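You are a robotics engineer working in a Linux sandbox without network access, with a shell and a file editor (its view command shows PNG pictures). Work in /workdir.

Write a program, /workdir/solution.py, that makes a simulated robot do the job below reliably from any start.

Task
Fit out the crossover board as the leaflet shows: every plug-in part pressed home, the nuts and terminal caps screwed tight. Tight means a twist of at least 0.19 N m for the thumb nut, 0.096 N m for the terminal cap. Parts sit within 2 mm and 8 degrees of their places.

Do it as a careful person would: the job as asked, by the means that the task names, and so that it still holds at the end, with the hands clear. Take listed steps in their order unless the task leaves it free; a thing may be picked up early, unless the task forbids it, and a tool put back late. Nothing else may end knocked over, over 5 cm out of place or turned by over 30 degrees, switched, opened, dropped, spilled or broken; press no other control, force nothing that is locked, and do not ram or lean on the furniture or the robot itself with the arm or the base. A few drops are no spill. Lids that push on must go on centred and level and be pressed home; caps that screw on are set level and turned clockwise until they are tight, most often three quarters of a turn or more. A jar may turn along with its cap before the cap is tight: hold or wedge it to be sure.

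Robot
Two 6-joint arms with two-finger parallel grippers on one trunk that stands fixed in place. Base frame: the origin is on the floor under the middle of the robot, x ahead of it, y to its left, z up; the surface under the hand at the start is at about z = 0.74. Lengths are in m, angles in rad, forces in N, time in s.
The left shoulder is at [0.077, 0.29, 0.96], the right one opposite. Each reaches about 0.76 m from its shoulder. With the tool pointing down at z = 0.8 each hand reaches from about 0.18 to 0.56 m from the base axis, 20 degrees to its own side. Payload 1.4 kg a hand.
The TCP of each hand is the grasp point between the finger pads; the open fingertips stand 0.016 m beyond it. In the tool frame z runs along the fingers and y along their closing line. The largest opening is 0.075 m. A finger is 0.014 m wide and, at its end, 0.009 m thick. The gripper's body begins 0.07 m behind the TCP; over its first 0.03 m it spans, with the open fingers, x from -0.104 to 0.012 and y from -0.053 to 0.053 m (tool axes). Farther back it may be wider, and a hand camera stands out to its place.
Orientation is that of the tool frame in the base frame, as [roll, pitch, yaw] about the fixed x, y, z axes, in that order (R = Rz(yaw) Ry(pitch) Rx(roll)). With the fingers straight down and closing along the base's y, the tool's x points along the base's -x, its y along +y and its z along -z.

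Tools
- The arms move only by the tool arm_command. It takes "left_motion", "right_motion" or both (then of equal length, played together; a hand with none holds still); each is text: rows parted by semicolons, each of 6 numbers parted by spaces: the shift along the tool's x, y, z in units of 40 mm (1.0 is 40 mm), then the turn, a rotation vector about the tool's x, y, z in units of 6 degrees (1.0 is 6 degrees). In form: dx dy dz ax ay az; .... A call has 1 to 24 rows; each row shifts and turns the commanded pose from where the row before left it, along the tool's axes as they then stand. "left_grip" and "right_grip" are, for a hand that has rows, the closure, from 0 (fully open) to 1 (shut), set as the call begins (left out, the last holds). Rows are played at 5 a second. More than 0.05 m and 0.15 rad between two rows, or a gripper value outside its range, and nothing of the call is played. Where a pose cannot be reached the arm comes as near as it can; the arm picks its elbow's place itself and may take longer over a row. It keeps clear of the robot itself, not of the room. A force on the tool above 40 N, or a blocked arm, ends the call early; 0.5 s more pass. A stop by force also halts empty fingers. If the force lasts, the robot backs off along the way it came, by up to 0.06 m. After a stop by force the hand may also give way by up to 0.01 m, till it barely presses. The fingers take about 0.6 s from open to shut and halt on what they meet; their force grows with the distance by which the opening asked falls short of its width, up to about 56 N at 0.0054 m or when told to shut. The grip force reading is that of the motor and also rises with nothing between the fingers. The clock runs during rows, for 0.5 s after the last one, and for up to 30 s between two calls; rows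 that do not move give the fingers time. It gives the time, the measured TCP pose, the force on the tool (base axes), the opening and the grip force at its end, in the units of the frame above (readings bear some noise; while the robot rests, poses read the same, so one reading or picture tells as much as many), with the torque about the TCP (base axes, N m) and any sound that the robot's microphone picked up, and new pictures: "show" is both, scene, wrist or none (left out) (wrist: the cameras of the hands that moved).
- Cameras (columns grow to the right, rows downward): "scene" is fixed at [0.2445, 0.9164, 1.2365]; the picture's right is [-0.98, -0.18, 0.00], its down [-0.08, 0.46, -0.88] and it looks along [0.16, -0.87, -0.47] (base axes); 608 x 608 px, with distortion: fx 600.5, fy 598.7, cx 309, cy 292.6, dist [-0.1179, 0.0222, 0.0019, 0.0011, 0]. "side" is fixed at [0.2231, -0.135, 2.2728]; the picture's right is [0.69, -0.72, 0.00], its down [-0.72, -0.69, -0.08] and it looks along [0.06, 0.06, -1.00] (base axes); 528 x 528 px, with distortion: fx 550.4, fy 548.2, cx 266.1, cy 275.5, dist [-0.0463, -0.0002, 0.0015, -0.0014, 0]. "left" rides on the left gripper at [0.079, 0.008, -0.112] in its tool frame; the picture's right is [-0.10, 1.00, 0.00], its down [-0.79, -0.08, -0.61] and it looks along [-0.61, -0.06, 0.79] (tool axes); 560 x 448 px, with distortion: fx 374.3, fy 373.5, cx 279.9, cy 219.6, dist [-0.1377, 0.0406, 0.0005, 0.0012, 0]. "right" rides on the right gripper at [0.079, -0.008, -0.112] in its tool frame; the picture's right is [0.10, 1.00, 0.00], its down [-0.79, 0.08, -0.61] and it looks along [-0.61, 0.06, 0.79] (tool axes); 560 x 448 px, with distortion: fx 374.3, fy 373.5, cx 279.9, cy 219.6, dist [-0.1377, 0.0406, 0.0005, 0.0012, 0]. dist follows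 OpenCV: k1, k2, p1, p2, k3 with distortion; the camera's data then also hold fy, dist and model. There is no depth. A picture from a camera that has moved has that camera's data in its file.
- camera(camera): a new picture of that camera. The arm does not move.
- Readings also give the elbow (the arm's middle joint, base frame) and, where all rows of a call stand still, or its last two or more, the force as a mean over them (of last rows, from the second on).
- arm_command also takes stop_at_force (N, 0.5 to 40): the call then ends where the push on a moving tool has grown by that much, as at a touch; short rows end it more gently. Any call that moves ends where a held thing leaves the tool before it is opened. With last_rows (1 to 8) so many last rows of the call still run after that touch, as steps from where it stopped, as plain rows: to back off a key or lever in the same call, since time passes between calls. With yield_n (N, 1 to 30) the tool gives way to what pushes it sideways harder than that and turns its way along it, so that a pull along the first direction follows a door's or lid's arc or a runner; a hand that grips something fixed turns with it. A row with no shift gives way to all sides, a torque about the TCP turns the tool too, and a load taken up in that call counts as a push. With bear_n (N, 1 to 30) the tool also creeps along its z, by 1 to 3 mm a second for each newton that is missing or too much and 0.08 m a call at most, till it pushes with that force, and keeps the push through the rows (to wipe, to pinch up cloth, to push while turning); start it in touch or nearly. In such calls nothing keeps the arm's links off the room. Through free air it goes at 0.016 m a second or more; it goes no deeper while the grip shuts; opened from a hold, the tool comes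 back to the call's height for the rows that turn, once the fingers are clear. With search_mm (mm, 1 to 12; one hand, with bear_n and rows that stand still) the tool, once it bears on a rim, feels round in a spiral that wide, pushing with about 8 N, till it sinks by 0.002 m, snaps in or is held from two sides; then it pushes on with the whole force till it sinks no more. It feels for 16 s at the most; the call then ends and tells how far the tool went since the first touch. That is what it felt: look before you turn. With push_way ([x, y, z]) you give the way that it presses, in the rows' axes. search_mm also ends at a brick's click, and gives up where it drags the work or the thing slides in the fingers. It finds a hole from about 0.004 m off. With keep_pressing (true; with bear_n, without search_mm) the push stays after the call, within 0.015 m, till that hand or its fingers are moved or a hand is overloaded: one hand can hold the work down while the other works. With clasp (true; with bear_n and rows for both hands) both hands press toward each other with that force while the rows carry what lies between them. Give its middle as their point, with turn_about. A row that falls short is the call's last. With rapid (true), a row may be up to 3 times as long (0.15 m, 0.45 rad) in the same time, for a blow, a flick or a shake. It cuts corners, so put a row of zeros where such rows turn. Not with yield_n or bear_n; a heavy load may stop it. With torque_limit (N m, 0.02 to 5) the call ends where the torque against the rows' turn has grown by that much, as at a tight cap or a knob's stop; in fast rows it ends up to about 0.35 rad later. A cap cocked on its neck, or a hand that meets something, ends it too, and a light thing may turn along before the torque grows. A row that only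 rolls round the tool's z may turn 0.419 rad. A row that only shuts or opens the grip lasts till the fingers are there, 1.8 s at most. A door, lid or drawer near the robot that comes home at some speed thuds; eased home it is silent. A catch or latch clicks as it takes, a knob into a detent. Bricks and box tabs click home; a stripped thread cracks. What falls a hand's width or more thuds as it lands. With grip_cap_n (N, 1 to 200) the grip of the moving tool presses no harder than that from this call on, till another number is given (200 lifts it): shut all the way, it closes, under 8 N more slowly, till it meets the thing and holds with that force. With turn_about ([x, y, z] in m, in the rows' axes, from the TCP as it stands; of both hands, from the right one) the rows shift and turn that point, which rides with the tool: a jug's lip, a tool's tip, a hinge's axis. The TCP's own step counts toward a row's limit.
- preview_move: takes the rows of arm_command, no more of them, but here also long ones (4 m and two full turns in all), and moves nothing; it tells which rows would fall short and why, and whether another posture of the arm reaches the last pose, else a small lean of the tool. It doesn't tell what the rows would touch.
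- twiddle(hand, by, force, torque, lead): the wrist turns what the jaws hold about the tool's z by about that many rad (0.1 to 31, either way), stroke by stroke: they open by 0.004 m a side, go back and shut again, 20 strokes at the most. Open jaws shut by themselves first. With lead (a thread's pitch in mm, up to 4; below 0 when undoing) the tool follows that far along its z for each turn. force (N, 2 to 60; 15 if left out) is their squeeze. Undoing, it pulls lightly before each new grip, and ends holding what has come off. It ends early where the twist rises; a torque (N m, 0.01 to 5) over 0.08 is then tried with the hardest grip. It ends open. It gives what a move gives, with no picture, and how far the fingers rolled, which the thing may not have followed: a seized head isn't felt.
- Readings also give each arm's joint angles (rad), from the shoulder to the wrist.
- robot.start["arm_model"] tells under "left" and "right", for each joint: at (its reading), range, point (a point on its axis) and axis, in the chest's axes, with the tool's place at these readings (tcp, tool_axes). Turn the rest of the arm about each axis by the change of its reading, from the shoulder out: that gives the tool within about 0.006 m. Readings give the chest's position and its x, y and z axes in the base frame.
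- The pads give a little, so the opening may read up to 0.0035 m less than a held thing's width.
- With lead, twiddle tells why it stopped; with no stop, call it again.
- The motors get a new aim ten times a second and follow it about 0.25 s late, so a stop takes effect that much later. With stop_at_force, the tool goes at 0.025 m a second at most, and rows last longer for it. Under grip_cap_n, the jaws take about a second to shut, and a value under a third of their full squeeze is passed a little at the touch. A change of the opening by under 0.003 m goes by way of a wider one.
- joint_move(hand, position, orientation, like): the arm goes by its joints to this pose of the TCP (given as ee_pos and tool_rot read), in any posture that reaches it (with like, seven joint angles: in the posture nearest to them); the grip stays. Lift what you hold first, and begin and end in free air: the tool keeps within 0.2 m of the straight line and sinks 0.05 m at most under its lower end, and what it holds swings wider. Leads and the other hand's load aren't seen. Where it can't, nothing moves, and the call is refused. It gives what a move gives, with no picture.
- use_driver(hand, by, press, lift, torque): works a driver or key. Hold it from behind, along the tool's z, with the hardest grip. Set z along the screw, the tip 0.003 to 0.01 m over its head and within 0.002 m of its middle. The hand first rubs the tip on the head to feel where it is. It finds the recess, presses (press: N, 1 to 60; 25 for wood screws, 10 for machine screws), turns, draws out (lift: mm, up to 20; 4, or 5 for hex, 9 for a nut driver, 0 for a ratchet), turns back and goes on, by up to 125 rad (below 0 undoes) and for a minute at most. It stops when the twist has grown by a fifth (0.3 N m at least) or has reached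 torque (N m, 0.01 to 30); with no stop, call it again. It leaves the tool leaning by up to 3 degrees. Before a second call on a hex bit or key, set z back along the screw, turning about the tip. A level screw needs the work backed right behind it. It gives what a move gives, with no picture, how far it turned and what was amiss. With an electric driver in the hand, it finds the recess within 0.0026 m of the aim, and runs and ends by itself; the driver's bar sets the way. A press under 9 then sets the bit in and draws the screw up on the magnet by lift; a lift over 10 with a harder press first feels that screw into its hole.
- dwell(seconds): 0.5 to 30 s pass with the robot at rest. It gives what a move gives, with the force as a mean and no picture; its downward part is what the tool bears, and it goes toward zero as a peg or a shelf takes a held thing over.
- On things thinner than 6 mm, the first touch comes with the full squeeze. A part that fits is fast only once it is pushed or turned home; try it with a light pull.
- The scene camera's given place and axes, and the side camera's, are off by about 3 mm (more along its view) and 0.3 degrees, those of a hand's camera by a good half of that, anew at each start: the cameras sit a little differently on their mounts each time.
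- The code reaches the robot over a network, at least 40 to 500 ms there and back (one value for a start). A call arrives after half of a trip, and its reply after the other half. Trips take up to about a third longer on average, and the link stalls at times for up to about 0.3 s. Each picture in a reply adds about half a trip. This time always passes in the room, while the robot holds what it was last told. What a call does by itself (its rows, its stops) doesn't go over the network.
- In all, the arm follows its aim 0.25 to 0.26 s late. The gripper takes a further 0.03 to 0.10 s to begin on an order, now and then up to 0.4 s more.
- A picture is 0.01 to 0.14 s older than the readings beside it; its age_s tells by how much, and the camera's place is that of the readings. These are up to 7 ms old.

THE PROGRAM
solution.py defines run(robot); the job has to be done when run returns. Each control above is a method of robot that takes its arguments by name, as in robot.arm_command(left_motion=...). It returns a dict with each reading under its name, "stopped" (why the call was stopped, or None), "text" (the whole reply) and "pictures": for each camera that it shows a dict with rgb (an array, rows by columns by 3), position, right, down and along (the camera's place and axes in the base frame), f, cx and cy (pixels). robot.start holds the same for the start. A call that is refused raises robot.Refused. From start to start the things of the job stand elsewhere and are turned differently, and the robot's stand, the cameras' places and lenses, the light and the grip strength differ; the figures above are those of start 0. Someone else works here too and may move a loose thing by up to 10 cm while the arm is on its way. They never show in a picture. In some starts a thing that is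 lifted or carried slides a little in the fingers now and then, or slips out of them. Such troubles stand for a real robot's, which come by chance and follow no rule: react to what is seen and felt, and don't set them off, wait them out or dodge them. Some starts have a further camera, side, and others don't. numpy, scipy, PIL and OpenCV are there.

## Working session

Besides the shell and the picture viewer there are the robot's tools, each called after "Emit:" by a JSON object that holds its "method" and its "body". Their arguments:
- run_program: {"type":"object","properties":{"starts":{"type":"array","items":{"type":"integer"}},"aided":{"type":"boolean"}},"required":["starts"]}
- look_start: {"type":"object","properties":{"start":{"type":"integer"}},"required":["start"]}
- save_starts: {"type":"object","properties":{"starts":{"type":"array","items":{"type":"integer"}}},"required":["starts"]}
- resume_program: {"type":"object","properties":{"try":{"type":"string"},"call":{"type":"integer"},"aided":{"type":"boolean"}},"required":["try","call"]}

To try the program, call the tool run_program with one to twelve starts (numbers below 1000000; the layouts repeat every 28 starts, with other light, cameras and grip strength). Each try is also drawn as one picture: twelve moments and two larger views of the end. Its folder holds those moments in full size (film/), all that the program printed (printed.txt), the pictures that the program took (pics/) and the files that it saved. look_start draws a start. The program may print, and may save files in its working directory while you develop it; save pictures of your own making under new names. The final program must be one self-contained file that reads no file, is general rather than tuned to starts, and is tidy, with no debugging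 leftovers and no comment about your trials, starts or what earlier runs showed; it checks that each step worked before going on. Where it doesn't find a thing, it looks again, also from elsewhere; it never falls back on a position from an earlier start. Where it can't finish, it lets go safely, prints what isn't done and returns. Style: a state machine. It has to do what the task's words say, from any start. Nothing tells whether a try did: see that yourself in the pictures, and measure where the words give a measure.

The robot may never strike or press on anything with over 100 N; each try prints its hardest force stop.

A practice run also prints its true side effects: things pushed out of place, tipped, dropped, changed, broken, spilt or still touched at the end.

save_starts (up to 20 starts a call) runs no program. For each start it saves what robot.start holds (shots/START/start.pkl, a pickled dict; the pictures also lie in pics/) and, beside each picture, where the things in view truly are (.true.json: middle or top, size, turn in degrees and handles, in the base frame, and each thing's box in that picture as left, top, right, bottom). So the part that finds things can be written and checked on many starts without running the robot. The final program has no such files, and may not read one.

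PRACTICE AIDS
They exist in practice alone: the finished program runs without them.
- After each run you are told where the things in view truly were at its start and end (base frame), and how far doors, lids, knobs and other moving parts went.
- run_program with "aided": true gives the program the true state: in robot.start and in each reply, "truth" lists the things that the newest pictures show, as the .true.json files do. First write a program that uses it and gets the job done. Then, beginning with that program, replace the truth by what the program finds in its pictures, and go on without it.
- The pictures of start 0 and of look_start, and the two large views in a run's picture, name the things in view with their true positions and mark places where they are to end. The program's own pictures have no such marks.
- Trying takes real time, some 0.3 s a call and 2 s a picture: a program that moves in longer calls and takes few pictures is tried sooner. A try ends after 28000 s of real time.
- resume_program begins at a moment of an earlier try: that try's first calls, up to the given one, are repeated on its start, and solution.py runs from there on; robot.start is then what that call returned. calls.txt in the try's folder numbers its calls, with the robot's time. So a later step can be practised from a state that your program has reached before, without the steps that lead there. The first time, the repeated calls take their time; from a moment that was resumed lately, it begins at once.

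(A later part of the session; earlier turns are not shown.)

```bash
cd /workdir && ls -la . src dev runs && cat src/a_geom.py src/b_model.py
```

```text
.:
total 44
drwxr-xr-x  9 agent agent 4096 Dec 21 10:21 .
drwxr-xr-x 22 root  root  4096 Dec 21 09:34 ..
drwx------  3 agent agent 4096 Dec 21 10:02 .config
drwxr-xr-x  2 agent agent 4096 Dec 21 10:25 dev
drwxr-xr-x  2 agent agent 4096 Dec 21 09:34 pics
drwxr-xr-x  8 agent agent 4096 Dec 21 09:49 runs
drwxr-xr-x 42 agent agent 4096 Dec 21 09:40 shots
-rw-r--r--  1 agent agent 5938 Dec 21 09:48 solution.py
drwxr-xr-x  2 agent agent 4096 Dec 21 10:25 src
drwxr-xr-x  3 agent agent 4096 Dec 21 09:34 start0

dev:
total 569244
drwxr-xr-x 2 agent agent      4096 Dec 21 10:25 .
drwxr-xr-x 9 agent agent      4096 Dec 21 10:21 ..
-rw-r--r-- 1 agent agent 182104339 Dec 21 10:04 ba1.pkl
-rw-r--r-- 1 agent agent      5284 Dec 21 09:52 ba1.py
-rw-r--r-- 1 agent agent 182104373 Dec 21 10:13 ba2.pkl
-rw-r--r-- 1 agent agent 182104373 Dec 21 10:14 ba3.pkl
-rw-r--r-- 1 agent agent      1568 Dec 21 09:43 base0.py
-rw-r--r-- 1 agent agent      4522 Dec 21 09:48 base1.py
-rw-r--r-- 1 agent agent      1003 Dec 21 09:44 cam.py
-rw-r--r-- 1 agent agent       293 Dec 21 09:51 data.py
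-rw-r--r-- 1 agent agent      2887 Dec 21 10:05 kcal.py
-rw-r--r-- 1 agent agent      2727 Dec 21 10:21 kcal2.py
-rw-r--r-- 1 agent agent      2707 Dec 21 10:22 kcal3.py
-rw-r--r-- 1 agent agent       967 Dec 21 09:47 kin0.py
-rw-r--r-- 1 agent agent      2374 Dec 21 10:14 meas.py
-rw-r--r-- 1 agent agent      1380 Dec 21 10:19 meas2.py
-rw-r--r-- 1 agent agent      1083 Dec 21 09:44 mont.py
-rw-r--r-- 1 agent agent       949 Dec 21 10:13 mos.py
-rw-r--r-- 1 agent agent  22473740 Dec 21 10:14 mos0.npy
-rw-r--r-- 1 agent agent       830 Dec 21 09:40 sheet.py
-rw-r--r-- 1 agent agent   4042827 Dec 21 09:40 sheet_a.png
-rw-r--r-- 1 agent agent   4094805 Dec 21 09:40 sheet_b.png
-rw-r--r-- 1 agent agent   4046040 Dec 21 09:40 sheet_c.png
-rw-r--r-- 1 agent agent       651 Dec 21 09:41 stats.py
-rw-r--r-- 1 agent agent   1079545 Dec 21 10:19 t.png
-rw-r--r-- 1 agent agent    743171 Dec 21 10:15 t2.png
-rw-r--r-- 1 agent agent      1197 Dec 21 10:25 t_track.py

runs:
total 32
drwxr-xr-x 8 agent agent 4096 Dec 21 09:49 .
drwxr-xr-x 9 agent agent 4096 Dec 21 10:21 ..
drwxr-xr-x 3 agent agent 4096 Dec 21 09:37 002_start1
drwxr-xr-x 4 agent agent 4096 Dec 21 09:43 004_start0
drwxr-xr-x 4 agent agent 4096 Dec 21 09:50 005_start0
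drwxr-xr-x 4 agent agent 4096 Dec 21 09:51 005_start1
drwxr-xr-x 4 agent agent 4096 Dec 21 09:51 005_start3
drwxr-xr-x 4 agent agent 4096 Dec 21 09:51 005_start9

src:
total 36
drwxr-xr-x 2 agent agent  4096 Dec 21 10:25 .
drwxr-xr-x 9 agent agent  4096 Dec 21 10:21 ..
-rw-r--r-- 1 agent agent  4879 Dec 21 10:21 a_geom.py
-rw-r--r-- 1 agent agent  4757 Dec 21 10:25 b_model.py
-rw-r--r-- 1 agent agent 10544 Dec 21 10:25 c_view.py
import numpy as np
import cv2
from scipy.spatial.transform import Rotation

DEG = np.pi / 180
EX, EY, EZ = np.eye(3)


# ---------------------------------------------------------------- geometry
# Lengths are in mm. Poses are 4 x 4 matrices and may be stacked.

def turn(axis, angle):
    """Rotation about the x (0), y (1) or z (2) axis."""
    angle = np.asarray(angle, float)
    i, j = (axis + 1) % 3, (axis + 2) % 3
    T = np.zeros(angle.shape + (4, 4))
    T[..., axis, axis] = T[..., 3, 3] = 1
    T[..., i, i] = T[..., j, j] = np.cos(angle)
    T[..., j, i] = np.sin(angle)
    T[..., i, j] = -T[..., j, i]
    return T


def shift(v):
    v = np.asarray(v, float)
    T = np.zeros(v.shape[:-1] + (4, 4)) + np.eye(4)
    T[..., :3, 3] = v
    return T


def twist(v):
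    """Pose from a shift (first three) and a rotation vector (last three)."""
    v = np.asarray(v, float)
    T = shift(v[..., :3])
    T[..., :3, :3] = Rotation.from_rotvec(v[..., 3:].reshape(-1, 3)).as_matrix().reshape(v.shape[:-1] + (3, 3))
    return T


def untwist(T):
    turns = Rotation.from_matrix(T[..., :3, :3].reshape(-1, 3, 3)).as_rotvec()
    return np.concatenate([T[..., :3, 3], turns.reshape(T.shape[:-2] + (3,))], -1)


def inv(T):
    out = np.zeros_like(T)
    out[..., :3, :3] = np.swapaxes(T[..., :3, :3], -1, -2)
    out[..., :3, 3] = -np.einsum('...ji,...j->...i', T[..., :3, :3], T[..., :3, 3])
    out[..., 3, 3] = 1
    return out


def apply(T, points):
    return points @ np.swapaxes(T[..., :3, :3], -1, -2) + (T[..., None, :3, 3] if T.ndim > 2 else T[:3, 3])


def frame(x, z, origin):
    """Pose with the given z axis, and its x axis as near to x as can be."""
    z = unit(z)
    y = unit(np.cross(z, x))
    T = shift(origin)
    T[:3, :3] = np.stack([np.cross(y, z), y, z], -1)
    return T


def unit(v):
    v = np.asarray(v, float)
    return v / (norm(v)[..., None] + 1e-12)


def norm(v):
    return np.sqrt(np.sum(np.square(v), -1))


def wrap(angle, period=2 * np.pi):
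    return (angle + period / 2) % period - period / 2


def downward(point, yaw=0.0, tilt=0.0):
    """Tool pose that points down, tilted by tilt towards the heading yaw."""
    return shift(point) @ turn(2, yaw) @ turn(1, np.pi - np.asarray(tilt))


# -------------------------------------------------------------- kinematics
# Joint angles: base, shoulder, elbow, wrist pitch, wrist yaw, roll; alike for both arms.

SHOULDER, UPPER_ARM, FOREARM, FOREARM_BEND, WRIST = 20.0, 264.0, 252.2, 0.2402, 74.0
HAND = np.array([44.0, 0.0, 166.3])
JOINT_LOW = np.array([-2.5, -1.53, 0.36, -1.53, -1.53, -2.05])
JOINT_HIGH = np.array([2.5, 2.05, 3.05, 1.53, 1.53, 2.05])


def arm_points(q):
    """Shoulder, elbow, wrist pitch joint and wrist centre, from the arm's base."""
    pitch = np.stack([q[..., 1], q[..., 1] + q[..., 2] - FOREARM_BEND, q[..., 1:4].sum(-1)], -1)
    links = np.array([UPPER_ARM, FOREARM, WRIST])
    zero = np.zeros(q.shape[:-1] + (1,))
    out = SHOULDER + np.concatenate([zero, np.cumsum(links * np.sin(pitch), -1)], -1)
    up = np.concatenate([zero, np.cumsum(links * np.cos(pitch), -1)], -1)
    return np.stack([out * np.cos(q[..., :1]), out * np.sin(q[..., :1]), up], -1)


def forward(q):
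    T = turn(2, q[..., 0]) @ turn(1, q[..., 1:4].sum(-1)) @ turn(0, q[..., 4]) @ turn(2, q[..., 5])
    T[..., :3, 3] = arm_points(q)[..., 3, :] + T[..., :3, :3] @ HAND
    return T


def inverse(T):
    """Joint angles for a tool pose; beyond reach the elbow's angle falls below its range."""
    centre = T[..., :3, 3] - T[..., :3, :3] @ HAND
    heading = np.arctan2(centre[..., 1], centre[..., 0])
    M = turn(2, -heading) @ T
    pitch = np.arctan2(M[..., 0, 2], M[..., 2, 2]) % (2 * np.pi)
    out = np.hypot(centre[..., 0], centre[..., 1]) - SHOULDER - WRIST * np.sin(pitch)
    up = centre[..., 2] - WRIST * np.cos(pitch)
    cosine = (out ** 2 + up ** 2 - UPPER_ARM ** 2 - FOREARM ** 2) / (2 * UPPER_ARM * FOREARM)
    bend = np.arccos(np.clip(cosine, -1, 1))
    shoulder = np.arctan2(out, up) - np.arctan2(FOREARM * np.sin(bend), UPPER_ARM + FOREARM * np.cos(bend))
    elbow = bend + FOREARM_BEND
    return np.stack([heading, shoulder, elbow - np.maximum(cosine - 1, 0), pitch - shoulder - elbow,
                     -np.arcsin(np.clip(M[..., 1, 2], -1, 1)), np.arctan2(M[..., 1, 0], M[..., 1, 1])], -1)


def joint_room(q):
    """Distance of the nearest joint from the end of its range."""
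    return np.minimum(q - JOINT_LOW, JOINT_HIGH - q).min(-1)


def weight_torques(q):
    """Rough torques (N m) of the arm's own weight."""
    pitch = q[..., 1:4].sum(-1)
    wrist = (0.82 + 0.47 * np.cos(q[..., 4])) * np.sin(pitch)
    elbow = wrist + 4.6 * np.sin(q[..., 1] + q[..., 2] - FOREARM_BEND)
    shoulder = elbow + 7.8 * np.sin(q[..., 1])
    return np.stack([0 * wrist, shoulder, elbow, wrist, 0.47 * np.sin(q[..., 4]) * np.cos(pitch), 0 * wrist], -1)
from a_geom import *
from dataclasses import dataclass


# ------------------------------------------------------------------ the kit
# Board frame: origin in the middle of the printed face, x towards the coils, y towards the rails.

TABLE = -16.0
TABLE_FRONT = -150.0
SOCKET_TOP = 9.0
PIN_LENGTH = 8.0


@dataclass(frozen=True)
class Kind:
    """A sort of part. Its frame lies in the middle of the body: z up when fitted, y along the pins' row."""
    name: str
    size: tuple
    colour: str
    pitch: float = 0.0
    round: bool = False
    torque: float = 0.0

    @property
    def half(self):
        return np.array(self.size) / 2


LARGE_COIL = Kind('large coil', (56, 56, 26), 'black', round=True)
MEDIUM_COIL = Kind('medium coil', (44, 44, 22), 'white', round=True)
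SMALL_COIL = Kind('small coil', (34, 34, 18), 'green', round=True)
NUT = Kind('thumb nut', (26, 26, 13), 'brass', round=True, torque=0.19)
RED_CAP = Kind('red terminal cap', (20, 20, 18), 'red', round=True, torque=0.096)
BLACK_CAP = Kind('black terminal cap', (20, 20, 18), 'black', round=True, torque=0.096)
FILM = Kind('film capacitor', (16, 31, 25), 'red', 22.5)
BOX = Kind('box capacitor', (13, 26, 20), 'yellow', 15)
CAN = Kind('can capacitor', (22, 22, 32), 'blue', 10, round=True)
LINK = Kind('link plug', (12, 16, 22), 'purple', 8)
CEMENT = Kind('cement resistor', (12, 26, 26), 'white', 18)
POWER = Kind('power resistor', (12, 20, 30), 'green', 12.5)
FUSE = Kind('tweeter fuse', (10, 29, 20), 'orange', 20)
LOAD = Kind('load plug', (18, 36, 22), 'grey', 26)


@dataclass(frozen=True)
class Place:
    """Where a part belongs: on a seat at (x, y, z), with the top of its stud or socket at mouth."""
    kind: Kind
    x: float
    y: float
    z: float = SOCKET_TOP
    mouth: float = SOCKET_TOP

    @property
    def pose(self):
        return shift([self.x, self.y, self.z + self.kind.half[2]])


LEAFLET_STEPS = [
    [Place(LARGE_COIL, 55, 105, 0, 36), Place(MEDIUM_COIL, 55, 20, 0, 32), Place(SMALL_COIL, 55, -55, 0, 28)],
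    [Place(NUT, 55, 105, 26, 36), Place(NUT, 55, 20, 22, 32), Place(NUT, 55, -55, 18, 28),
     Place(RED_CAP, 62, -124, 12, 22), Place(BLACK_CAP, 4, -124, 12, 22)],
    [Place(FILM, -10, 115), Place(FILM, -10, 15)],
    [Place(BOX, -10, 65), Place(CAN, -10, -35), Place(LINK, -10, -78)],
    [Place(CEMENT, -62, 115), Place(POWER, -62, 65), Place(CEMENT, -62, 15)],
    [Place(FUSE, -62, -40), Place(LOAD, -62, -105)],
]
PLACES = [place for step in LEAFLET_STEPS for place in step]
SOCKETS = [place for place in PLACES if place.kind.pitch]
RAIL_X, RAIL_Y, RAIL_WIDTH = (40.0, -50.0), (185.0, 435.0), 32.0


class Solid:
    """A box, or a cylinder about its z axis."""

    def __init__(self, pose, half, round=False):
        self.pose, self.half, self.round = pose, np.array(half, float), round

    def distance(self, points):
        p = np.abs((points - self.pose[:3, 3]) @ self.pose[:3, :3])
        if self.round:
            d = np.stack([np.hypot(p[..., 0], p[..., 1]) - self.half[0], p[..., 2] - self.half[2]], -1)
        else:
            d = p - self.half
        return norm(np.maximum(d, 0)) + np.minimum(d.max(-1), 0)

    def hides(self, eye, points, margin=0.0):
        """Whether the lines of sight from the eye to the points pass through the solid."""
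        start = (eye - self.pose[:3, 3]) @ self.pose[:3, :3]
        way = (points - eye) @ self.pose[:3, :3] + 1e-9
        half = self.half + margin
        a, b = (-half - start) / way, (half - start) / way
        near, far = np.minimum(a, b).max(-1), np.maximum(a, b).min(-1)
        if self.round:
            square = np.sum(way[..., :2] ** 2, -1)
            middle = -(way[..., :2] @ start[:2]) / square
            spread = middle ** 2 - (start[:2] @ start[:2] - half[0] ** 2) / square
            root = np.sqrt(np.maximum(spread, 0))
            near, far = np.maximum(near, middle - root), np.minimum(far, middle + root)
        return (near < far) & (near < 1) & (far > 0)


def block(x, y, z, round=False):
    low, high = np.transpose([x, y, z]).astype(float)
    return Solid(shift((low + high) / 2), (high - low) / 2, round)


def post(x, y, radius, top):
    return block((x - radius, x + radius), (y - radius, y + radius), (0, top), True)


BOARD = [block((-103, 103), (-158, 158), (TABLE, -4)), block((-95, 95), (-150, 150), (TABLE, 0))]
RAILS = [block((x - RAIL_WIDTH / 2, x + RAIL_WIDTH / 2), RAIL_Y, (TABLE, 0)) for x in RAIL_X]
FITTINGS = ([block((s.x - 5, s.x + 5), (s.y - s.kind.pitch / 2 - 4, s.y + s.kind.pitch / 2 + 4), (0, SOCKET_TOP))
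             for s in SOCKETS]
            + [post(p.x, p.y, 2.5, p.mouth) for p in PLACES if p.kind.torque]
            + [post(p.x, p.y, 11, p.z) for p in PLACES if p.kind in (RED_CAP, BLACK_CAP)])
```

```bash
cd /workdir && cat src/c_view.py && cat dev/base1.py && cat dev/kcal3.py
```

```text
from b_model import *


# ----------------------------------------------------------------- pictures

class View:
    """A picture, with its camera's pose in the board frame and a mask of what the gripper leaves free."""

    def __init__(self, picture, pose):
        self.rgb = np.ascontiguousarray(picture['rgb'])
        self.pose = pose
        self.focal = np.array([picture['f'], picture.get('fy', picture['f'])])
        self.centre = np.array([picture['cx'], picture['cy']])
        self.dist = np.array(picture.get('dist', np.zeros(5)), float)
        self.free = np.ones(self.rgb.shape[:2], np.uint8)

    @property
    def eye(self):
        return self.pose[:3, 3]

    def pixels(self, local):
        """Pixels of points in the camera's frame; points behind or far beside it land outside the picture."""
        depth = np.maximum(local[..., 2], 1e-3)
        x, y = local[..., 0] / depth, local[..., 1] / depth
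        r2 = x * x + y * y
        k1, k2, p1, p2 = self.dist[:4]
        gain = 1 + np.minimum(r2, 1.5) * (k1 + k2 * np.minimum(r2, 1.5))
        uv = np.stack([x * gain + 2 * p1 * x * y + p2 * (r2 + 2 * x * x),
                       y * gain + 2 * p2 * x * y + p1 * (r2 + 2 * y * y)], -1)
        return np.where(r2[..., None] < 4, uv * self.focal + self.centre, -999.0)

    def project(self, points):
        return self.pixels((points - self.eye) @ self.pose[:3, :3])

    def rays(self, uv):
        uv = np.asarray(uv, float)
        K = np.array([[self.focal[0], 0, self.centre[0]], [0, self.focal[1], self.centre[1]], [0, 0, 1]])
        flat = cv2.undistortPoints(uv.reshape(-1, 1, 2), K, self.dist).reshape(uv.shape)
        return unit(np.concatenate([flat, np.ones(uv.shape[:-1] + (1,))], -1)) @ self.pose[:3, :3].T

    def on_level(self, uv, z):
        rays = self.rays(uv)
        return self.eye + rays * ((z - self.eye[2]) / np.minimum(rays[..., 2:], -1e-3))

    def sees(self, uv):
        return sample(self.free, uv, cv2.INTER_NEAREST) > 0

    def scale(self, point):
        """Pixels per mm at a point."""
        return self.focal[0] / norm(point - self.eye)


def sample(image, uv, how=cv2.INTER_LINEAR):
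    flat = uv.reshape(-1, 2).astype(np.float32)
    rows = np.zeros((len(flat) // 512 + 1) * 512 * 2, np.float32).reshape(-1, 2)
    rows[:len(flat)] = flat
    out = cv2.remap(image, rows.reshape(-1, 512, 2), None, how)
    return out.reshape((-1,) + image.shape[2:])[:len(flat)].reshape(uv.shape[:-1] + image.shape[2:])


def camera_pose(picture):
    return frame(picture['right'], picture['along'], 1000 * np.asarray(picture['position']))


def stroke(a, b, count=6):
    return np.linspace(a, b, count)


def arcs(centre, radius, pieces, count=6):
    angles = 2 * np.pi * (np.arange(pieces)[:, None] + np.linspace(0.08, 0.92, count)) / pieces
    return list(np.asarray(centre) + radius * np.stack([np.cos(angles), np.sin(angles), 0 * angles], -1))


def normals(uv):
    """Unit normals to strokes of pixels."""
    along = unit(np.gradient(uv, axis=-2))
    return np.stack([along[..., 1], -along[..., 0]], -1)


def profiles(image, uv, across, weights, offsets):
    """The picture across each stroke, averaged along the stroke."""
    values = sample(image, uv[:, :, None] + across[:, :, None] * offsets[:, None])
    weights = (weights / (weights.sum(1, keepdims=True) + 1e-9)).astype(np.float32)
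    return np.einsum('nk,nk...->n...', weights, values)


def peaks(response, offsets, preference):
    """Offset and height of the best peak of each row."""
    inner = response[:, 1:-1]
    is_peak = (inner >= response[:, :-2]) & (inner > response[:, 2:])
    best = np.argmax(np.where(is_peak, inner * preference[1:-1], -1), 1)
    rows = np.arange(len(response))
    left, top, right = (response[rows, best + k] for k in range(3))
    fraction = np.clip(0.5 * (left - right) / np.minimum(left - 2 * top + right, -1e-9), -0.5, 0.5)
    return offsets[best + 1] + fraction * (offsets[1] - offsets[0]), top * is_peak[rows, best]


# --------------------------------------------------------- finding the board

def board_marks():
    """Strokes along the board's white print, and along the brass rings of its sockets."""
    lines, rings = [], []
    for place in PLACES:
        x, y, (half_x, half_y, _) = place.x, place.y, place.kind.half + 1.8
        if place.kind.pitch:
            for side in (-1, 1):
                lines.append(stroke([x - half_x + 1.5, y + side * half_y, 0], [x + half_x - 1.5, y + side * half_y, 0]))
                for end in (-1, 1):
                    lines.append(stroke([x + side * half_x, y + end, 0], [x + side * half_x, y + end * (half_y - 1.5), 0]))
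                rings += arcs([x, y + side * place.kind.pitch / 2, SOCKET_TOP], 2.6, 4)
        elif place.z == 0:
            lines += arcs([x, y, 0], half_x - 0.6, 12)
    return np.array(lines), np.array(rings)


PRINT_LINES, BRASS_RINGS = board_marks()


def match_marks(view, solids, radius):
    """Offsets of the board's marks from where the view's pose puts them."""
    light = np.log(view.rgb.astype(np.float32) + 25)
    offsets = np.arange(-radius - 2.5, radius + 2.6, 0.5)
    found = []
    for marks, channel, least in ((PRINT_LINES, 2, 0.07), (BRASS_RINGS, 0, 0.1)):
        uv = view.project(marks)
        across = normals(uv)
        seen = view.sees(uv + radius * across) & view.sees(uv - radius * across)
        if marks is BRASS_RINGS:
            seen &= (radius < 3) & (norm(uv[:, 0] - uv[:, -1]) > 5)[:, None]
        keep = seen.sum(1) >= 4
        marks, uv, across, seen = marks[keep], uv[keep], across[keep], seen[keep]
        for solid in solids:
            seen &= ~solid.hides(view.eye, marks + [0, 0, 0.6], 0.5)
        keep = seen.sum(1) >= 4
        marks, uv, across, seen = marks[keep], uv[keep], across[keep], seen[keep]
        if not len(marks):
            continue
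        p = profiles(light[..., channel], uv, across, seen, offsets)
        ridge = p[:, 4:-4] - 0.5 * (p[:, :-8] + p[:, 8:])
        ridge *= (p[:, 4:-4] > p[:, :-8]) & (p[:, 4:-4] > p[:, 8:])
        offset, height = peaks(ridge, offsets[4:-4], 1 / (1 + (offsets[4:-4] / radius) ** 2))
        middle = np.round((seen * np.arange(6)).sum(1) / seen.sum(1)).astype(int)
        rows = np.arange(len(marks))
        target = (uv[rows, middle] * across[rows, middle]).sum(-1) + offset
        found.append((marks[rows, middle], across[rows, middle], target, height > least))
    if not found:
        return None
    return [np.concatenate(column) for column in zip(*found)]


def track_board(view, solids, spread):
    """Refine the view's pose on the board's marks, from within spread mm.

    Returns the pose and its information matrix (for a twist in the camera's frame), or None."""
    first = view.pose
    pivot = shift([0, 0, 150])
    prior = np.diag(1 / np.array([spread] * 3 + [spread / 200] * 3) ** 2)
    steps = np.vstack([np.zeros(6), np.diag([0.1] * 3 + [0.001] * 3)])
    state, result = np.zeros(6), None
    radii = [r for r in (12, 8, 5) if r <= 2.5 * spread + 2] + [3, 2]
    for radius in radii:
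        matches = match_marks(view, solids, radius)
        if matches is None or matches[3].sum() < 10:
            result = None
            break
        points, across, target = (column[matches[3]] for column in matches[:3])
        for width in np.geomspace(radius / 2, max(radius / 8, 0.4), 4):
            poses = first @ pivot @ twist(state + steps) @ inv(pivot)
            error = (view.pixels(apply(inv(poses), points)) * across).sum(-1) - target
            J = (error[1:] - error[0]).T / steps[1:].diagonal()
            weight = 1 / (1 + (error[0] / width) ** 2) ** 2 / 0.4 ** 2
            information = J.T @ (J * weight[:, None])
            state = state - np.linalg.solve(information + prior, J.T @ (weight * error[0]) + prior @ state)
        view.pose = first @ pivot @ twist(state) @ inv(pivot)
        good = np.sum(np.abs(error[0]) < 0.7)
        result = (view.pose, information, good, len(matches[3])) if good >= max(10, 0.45 * len(matches[3])) else None
    view.pose = first
    return result


def board_sketch(step):
    """A top view of the board and its rails: how brown they are, and their dark and white details."""
    x, y = np.meshgrid(np.arange(-125, 125, step), np.arange(-180, 280, step), indexing='ij')
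    grid = np.stack([x, y, np.full(x.shape, -5.0)], -1)
    brown = np.any([solid.distance(grid) < 0 for solid in BOARD + RAILS], 0).astype(np.float32)
    detail = -np.any([solid.distance(grid + [0, 0, 9]) < 0.5 for solid in FITTINGS], 0).astype(np.float32)
    cells = np.round((PRINT_LINES.reshape(-1, 3)[:, :2] - grid[0, 0, :2]) / step).astype(int)
    detail[cells[:, 0], cells[:, 1]] += 0.4
    return np.dstack([brown, detail]), grid[0, 0, :2]


def search_board(view, area, tilts=(0.0,), yaws=np.arange(-12, 13, 3) * DEG):
    """Guesses, best first, at the camera's true pose, with the board's middle within area of where it is expected."""
    step = 3.0
    sketch, corner = board_sketch(step)
    x, y = np.meshgrid(np.arange(corner[0] - area, 125 + area, step), np.arange(corner[1] - area, 280 + area, step),
                       indexing='ij')
    grid = np.stack([x, y, 0 * x], -1)
    sketch = cv2.GaussianBlur(sketch, (0, 0), 1.0)
    light = np.log(view.rgb.astype(np.float32) + 15)
    pivot = tuple(-corner[::-1] / step)
    guesses = []
    for tilt in tilts:
        pose = view.pose @ turn(0, tilt)
        uv = view.pixels(apply(inv(pose), grid))
        seen = view.sees(uv).astype(np.float32)
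        top = sample(light, uv)
        brown = np.clip(top[..., 0] - top[..., 2] - 0.1, 0, 0.4) / 0.4
        brown = cv2.GaussianBlur((brown - 0.4) * seen, (0, 0), 1.0)
        grey = top.mean(-1)
        surround = cv2.GaussianBlur(grey * seen, (0, 0), 4) / (cv2.GaussianBlur(seen, (0, 0), 4) + 1e-3)
        detail = cv2.GaussianBlur(np.clip(grey - surround, -0.5, 0.5) * seen, (0, 0), 0.7)
        for yaw in yaws:
            turned = cv2.warpAffine(sketch, cv2.getRotationMatrix2D(pivot, yaw / DEG, 1), sketch.shape[1::-1])
            score = cv2.matchTemplate(np.dstack([brown, detail]), (turned - np.float32([0.5, 0])) * np.float32([1, 25]),
                                      cv2.TM_CCORR)
            i, j = np.unravel_index(np.argmax(score), score.shape)
            board = shift([i * step - area, j * step - area, 0]) @ turn(2, yaw)
            guesses.append((score[i, j], inv(board) @ pose))
    return [pose for _, pose in sorted(guesses, key=lambda guess: -guess[0])]
import numpy as np, time, pickle
from scipy.spatial.transform import Rotation as Rot
np.set_printoptions(precision=4,suppress=True,linewidth=200)
def rx(a): c,s=np.cos(a),np.sin(a);return np.array([[1,0,0],[0,c,-s],[0,s,c]])
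def ry(a): c,s=np.cos(a),np.sin(a);return np.array([[c,0,s],[0,1,0],[-s,0,c]])
def rz(a): c,s=np.cos(a),np.sin(a);return np.array([[c,-s,0],[s,c,0],[0,0,1]])
DOWN=np.diag([-1.,1,-1])
def orient(yaw=0,tilt=0,side=0):
    return rz(np.radians(yaw))@rx(np.radians(side))@ry(-np.radians(tilt))@DOWN
OFF=np.array([0.044,0,0.1663]);L1,L2,L3,BEND=0.264,0.2522,0.074,0.2402
LO=np.array([-2.5,-1.53,0.36,-1.52,-1.5,-2.04]);HI=np.array([2.5,2.05,3.03,1.52,1.5,2.04])
def base(h): return np.array([0.06,0.3 if h=='left' else -0.3,0.96])
def fk(h,q):
    a=q[1];b=q[1]+q[2]-BEND;c=q[1]+q[2]+q[3]
    r=0.02+L1*np.sin(a)+L2*np.sin(b)+L3*np.sin(c);z=L1*np.cos(a)+L2*np.cos(b)+L3*np.cos(c)
    R=rz(q[0])@ry(c)@rx(q[4])@rz(q[5])
    return base(h)+np.array([r*np.cos(q[0]),r*np.sin(q[0]),z])+R@OFF,R
def ik(h,p,R):
    w=p-R@OFF-base(h);psi=np.arctan2(w[1],w[0]);M=rz(-psi)@R
    c=np.arctan2(M[0,2],M[2,2])%(2*np.pi);a5=-np.arcsin(M[1,2]);a6=np.arctan2(M[1,0],M[1,1])
    r=np.hypot(w[0],w[1])-0.02-L3*np.sin(c);z=w[2]-L3*np.cos(c)
    k=(r*r+z*z-L1*L1-L2*L2)/(2*L1*L2)
    if abs(k)>1: return None
    e=np.arccos(k);a=np.arctan2(r,z)-np.arctan2(L2*np.sin(e),L1+L2*np.cos(e))
    return np.array([psi,a,e+BEND,c-a-e-BEND,a5,a6])
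def ok(h,p,R,m=0.03):
    q=ik(h,np.array(p,float),R);return q is not None and np.all(q>LO+m) and np.all(q<HI-m)
def joints(r,h):
    q=np.array(r[h+'_joint angles'])[[0,1,3,4,5,6]];s=1 if h=='right' else -1
    return np.array([s*q[0],q[1],q[2],q[3],s*(q[4]-np.pi/2),s*q[5]])
def pose(r,h):
    return np.array(r[h+'_ee_pos']), Rot.from_euler('xyz',r[h+'_tool_rot']).as_matrix()
def txt(rs): return ';'.join(' '.join(f'{v:.6f}' for v in r) for r in rs)
def torows(p,R,way):
    out=[]
    for p1,R1 in way:
        out.append(np.r_[R.T@(p1-p)/0.04,np.degrees(Rot.from_matrix(R.T@R1).as_rotvec())/6]);p,R=p1,R1
    return out
class H:
    def __init__(s,robot,h):
        s.robot=robot;s.h=h;s.p,s.R=pose(robot.start,h);s.r=robot.start;s.log=[];s.verbose=True
    def play(s,way,grip=None,**kw):
        rs=torows(s.p,s.R,way);t=time.time()
        while rs:
            a={s.h+'_motion':txt(rs[:24])};rs=rs[24:]
            if grip is not None:a[s.h+'_grip']=grip
            s.r=s.robot.arm_command(**a,**kw)
        s.p,s.R=way[-1]
        q,Q=pose(s.r,s.h)
        s.log.append(dict(cmd=(s.p,s.R),r={k:v for k,v in s.r.items() if k!='text'}))
        qc=ik(s.h,s.p,s.R)
        if s.verbose: print(s.h[0],np.round(s.p,4),'e',np.round((q-s.p)*1e3,1),'dq',None if qc is None else np.round((ik(s.h,q,Q)-qc)*1e3,1),'F',s.r[s.h+'_wrist_force'],'w',s.r[s.h+'_grip_width'],s.r[s.h+'_grasp_force'],s.r['stopped'],'t',s.r['clock'])
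        return s.r
    def go(s,p,R,step=0.03,ang=0.12,hold=0,**kw):
        p=np.array(p,float);rv=Rot.from_matrix(s.R.T@R).as_rotvec()
        n=int(max(1,np.ceil(np.linalg.norm(p-s.p)/step),np.ceil(np.linalg.norm(rv)/ang)))
        way=[(s.p+(p-s.p)*i/n,s.R@Rot.from_rotvec(rv*i/n).as_matrix()) for i in range(1,n+1)]
        return s.play(way+[way[-1]]*hold,**kw)
    def goj(s,p,R,step=0.035,ang=0.13,hold=0,**kw):
        q0=ik(s.h,s.p,s.R);q1=ik(s.h,np.array(p,float),R);n=1
        while True:
            way=[fk(s.h,q0+(q1-q0)*i/n) for i in range(1,n+1)]
            rs=np.array(torows(s.p,s.R,way))
            if np.linalg.norm(rs[:,:3],axis=1).max()*0.04<step and np.radians(np.linalg.norm(rs[:,3:],axis=1).max()*6)<ang:break
            n+=1
        return s.play(way+[way[-1]]*hold,**kw)
    def anchor(s): s.p,s.R=pose(s.r,s.h)
def board_guess(robot):
    import cv2
    p=robot.start['pictures']['side'];xs=np.arange(0.85,0.12,-0.0025);ys=np.arange(0.75,-0.65,-0.0025)
    X=np.stack(np.broadcast_arrays(xs[:,None],ys[None,:],0.75),-1)
    c=(X-p['position'])@np.array([p['right'],p['down'],p['along']]).T
    x=c[...,0]/c[...,2];y=c[...,1]/c[...,2];g=1+p['dist'][0]*(x*x+y*y)
    im=cv2.remap(p['rgb'],(p['f']*x*g+p['cx']).astype('f4'),(p['fy']*y*g+p['cy']).astype('f4'),1)
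    h=cv2.cvtColor(im,cv2.COLOR_RGB2HSV)
    m=((h[...,0]>8)&(h[...,0]<25)&(h[...,1]>70)).astype(np.float32)
    k=np.zeros((92,236),np.float32);k[:]=-0.5;k[5:87,106:231]=1;k[25:38,0:95]=1.5;k[61:74,0:95]=1.5
    r=cv2.matchTemplate(m,k,cv2.TM_CCORR);v,u=np.unravel_index(r.argmax(),r.shape)
    return np.array([0.85-0.0025*(v+46),0.75-0.0025*(u+168.5),0.755])
from kcal2 import *
def gn(f,x,it=4):
    for i in range(it):
        r=f(x);J=np.array([(f(x+d*1e-3)-r)/1e-3 for d in np.eye(len(x))]).T;w=1/np.sqrt(1+(r/1.5)**2)
        x=x-np.linalg.solve(J.T@(J*w[:,None]),J.T@(r*w))
    return x,f(x)
def mount(h):
    s=1 if h=='left' else -1
    return orthon(T4(np.array([[-0.0975*s,0.9952,0],[-0.7868,-0.0771*s,-0.6124],[-0.6094,-0.0597*s,0.7906]]).T,[79,8*s,-112]))
def joints(r,h):
    q=np.array(r[h+'_joint angles'])[[0,1,3,4,5,6]];s=1 if h=='right' else -1
    return np.array([s*q[0],q[1],q[2],q[3],s*(q[4]-np.pi/2),s*q[5]])
for run in ('005_start0','005_start1','005_start9','005_start3'):
    W={h:[v for v in V if v['run']==run and v.get('ok') and v['n']>=25 and v['h']==h] for h in BASE}
    D={h:{k:np.array([v[k] for v in W[h]]) for k in('q','s','T','mount')} for h in BASE}
    for h in BASE:
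        Tr=np.array([rd(v['r'],h) for v in W[h]]);Tj=BASE[h]@forward(np.array([joints(v['r'],h) for v in W[h]]))
        e=(Tr-Tj)[:,:3,3];c=(Tr@D[h]['mount']-Tr@mount(h))[:,:3,3]
        A=np.concatenate([Tr[:,:3,:3],np.tile(np.eye(3),(len(Tr),1,1))],2).reshape(-1,6);s=np.linalg.lstsq(A,c.ravel(),rcond=None)[0]
        print(run,h,'read-fk',e.mean(0),e.std(0),'cam tool/base off',s,(A@s-c.ravel()).std())
    for mode in ('o','og','ogp','ogps','ogpl','ogpb'):
        def f(x):
            o=[];B=shift(W['left'][0]['B']*1e3+x[:3])@turn(2,x[3]*DEG);pr=[]
            for k,h in enumerate(BASE):
                y=x[4+k*48:52+k*48];d=D[h];q=d['q']+y[:6]*DEG
                if 'g' in mode:q=q+y[12:18]*DEG*weight_torques(d['q'])
                if 'p' in mode:q=q+y[18:24]*DEG*d['s']
                if 's' in mode:q=q+y[24:30]*DEG*np.sin(d['q'])+y[30:36]*DEG*np.cos(d['q'])
                T=forward(q)
                if 'l' in mode:
                    P=arm_points(q);T[:,:3,3]+=unit(P[:,1]-P[:,0])*y[36]+unit(P[:,2]-P[:,1])*y[37]+unit(P[:,3]-P[:,2])*y[38]+turn(2,q[:,0])[:,:3,1]*y[39]+turn(2,q[:,0])[:,:3,0]*y[40]
                if 'b' in mode: T=twist(y[42:48]*[1,1,1,DEG/3,DEG/3,DEG/3])@T
                T=BASE[h]@T
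                e=untwist(inv(T)@B@d['T']@inv(shift(y[6:9])@mount(h)@twist(np.r_[0,0,0,y[9:12]*DEG])))
                e[:,:3]=np.einsum('nij,nj->ni',T[:,:3,:3],e[:,:3]);e[:,3:]*=200
                o.append(e);pr.append(y*0.5/np.r_[[3]*6,[2]*3,[0.2]*3,[1]*12,[1]*12,[2]*12])
            return np.r_[np.concatenate(o).ravel(),np.ravel(pr)]
        x,e=gn(f,np.zeros(100));e=e[:-96].reshape(-1,6);r=np.sqrt((e**2).mean(0))
        print(' ',mode,r[:3],r[3:]/200/DEG,W['left'][0]['B']*1e3+x[:3],x[3].round(2),*(('g',x[17:21],x[65:69],'p',x[22:28],'cam',x[10:13],x[58:61]) if mode=='ogp' else ('s',x[28:40]) if mode=='ogps' else ''))
```

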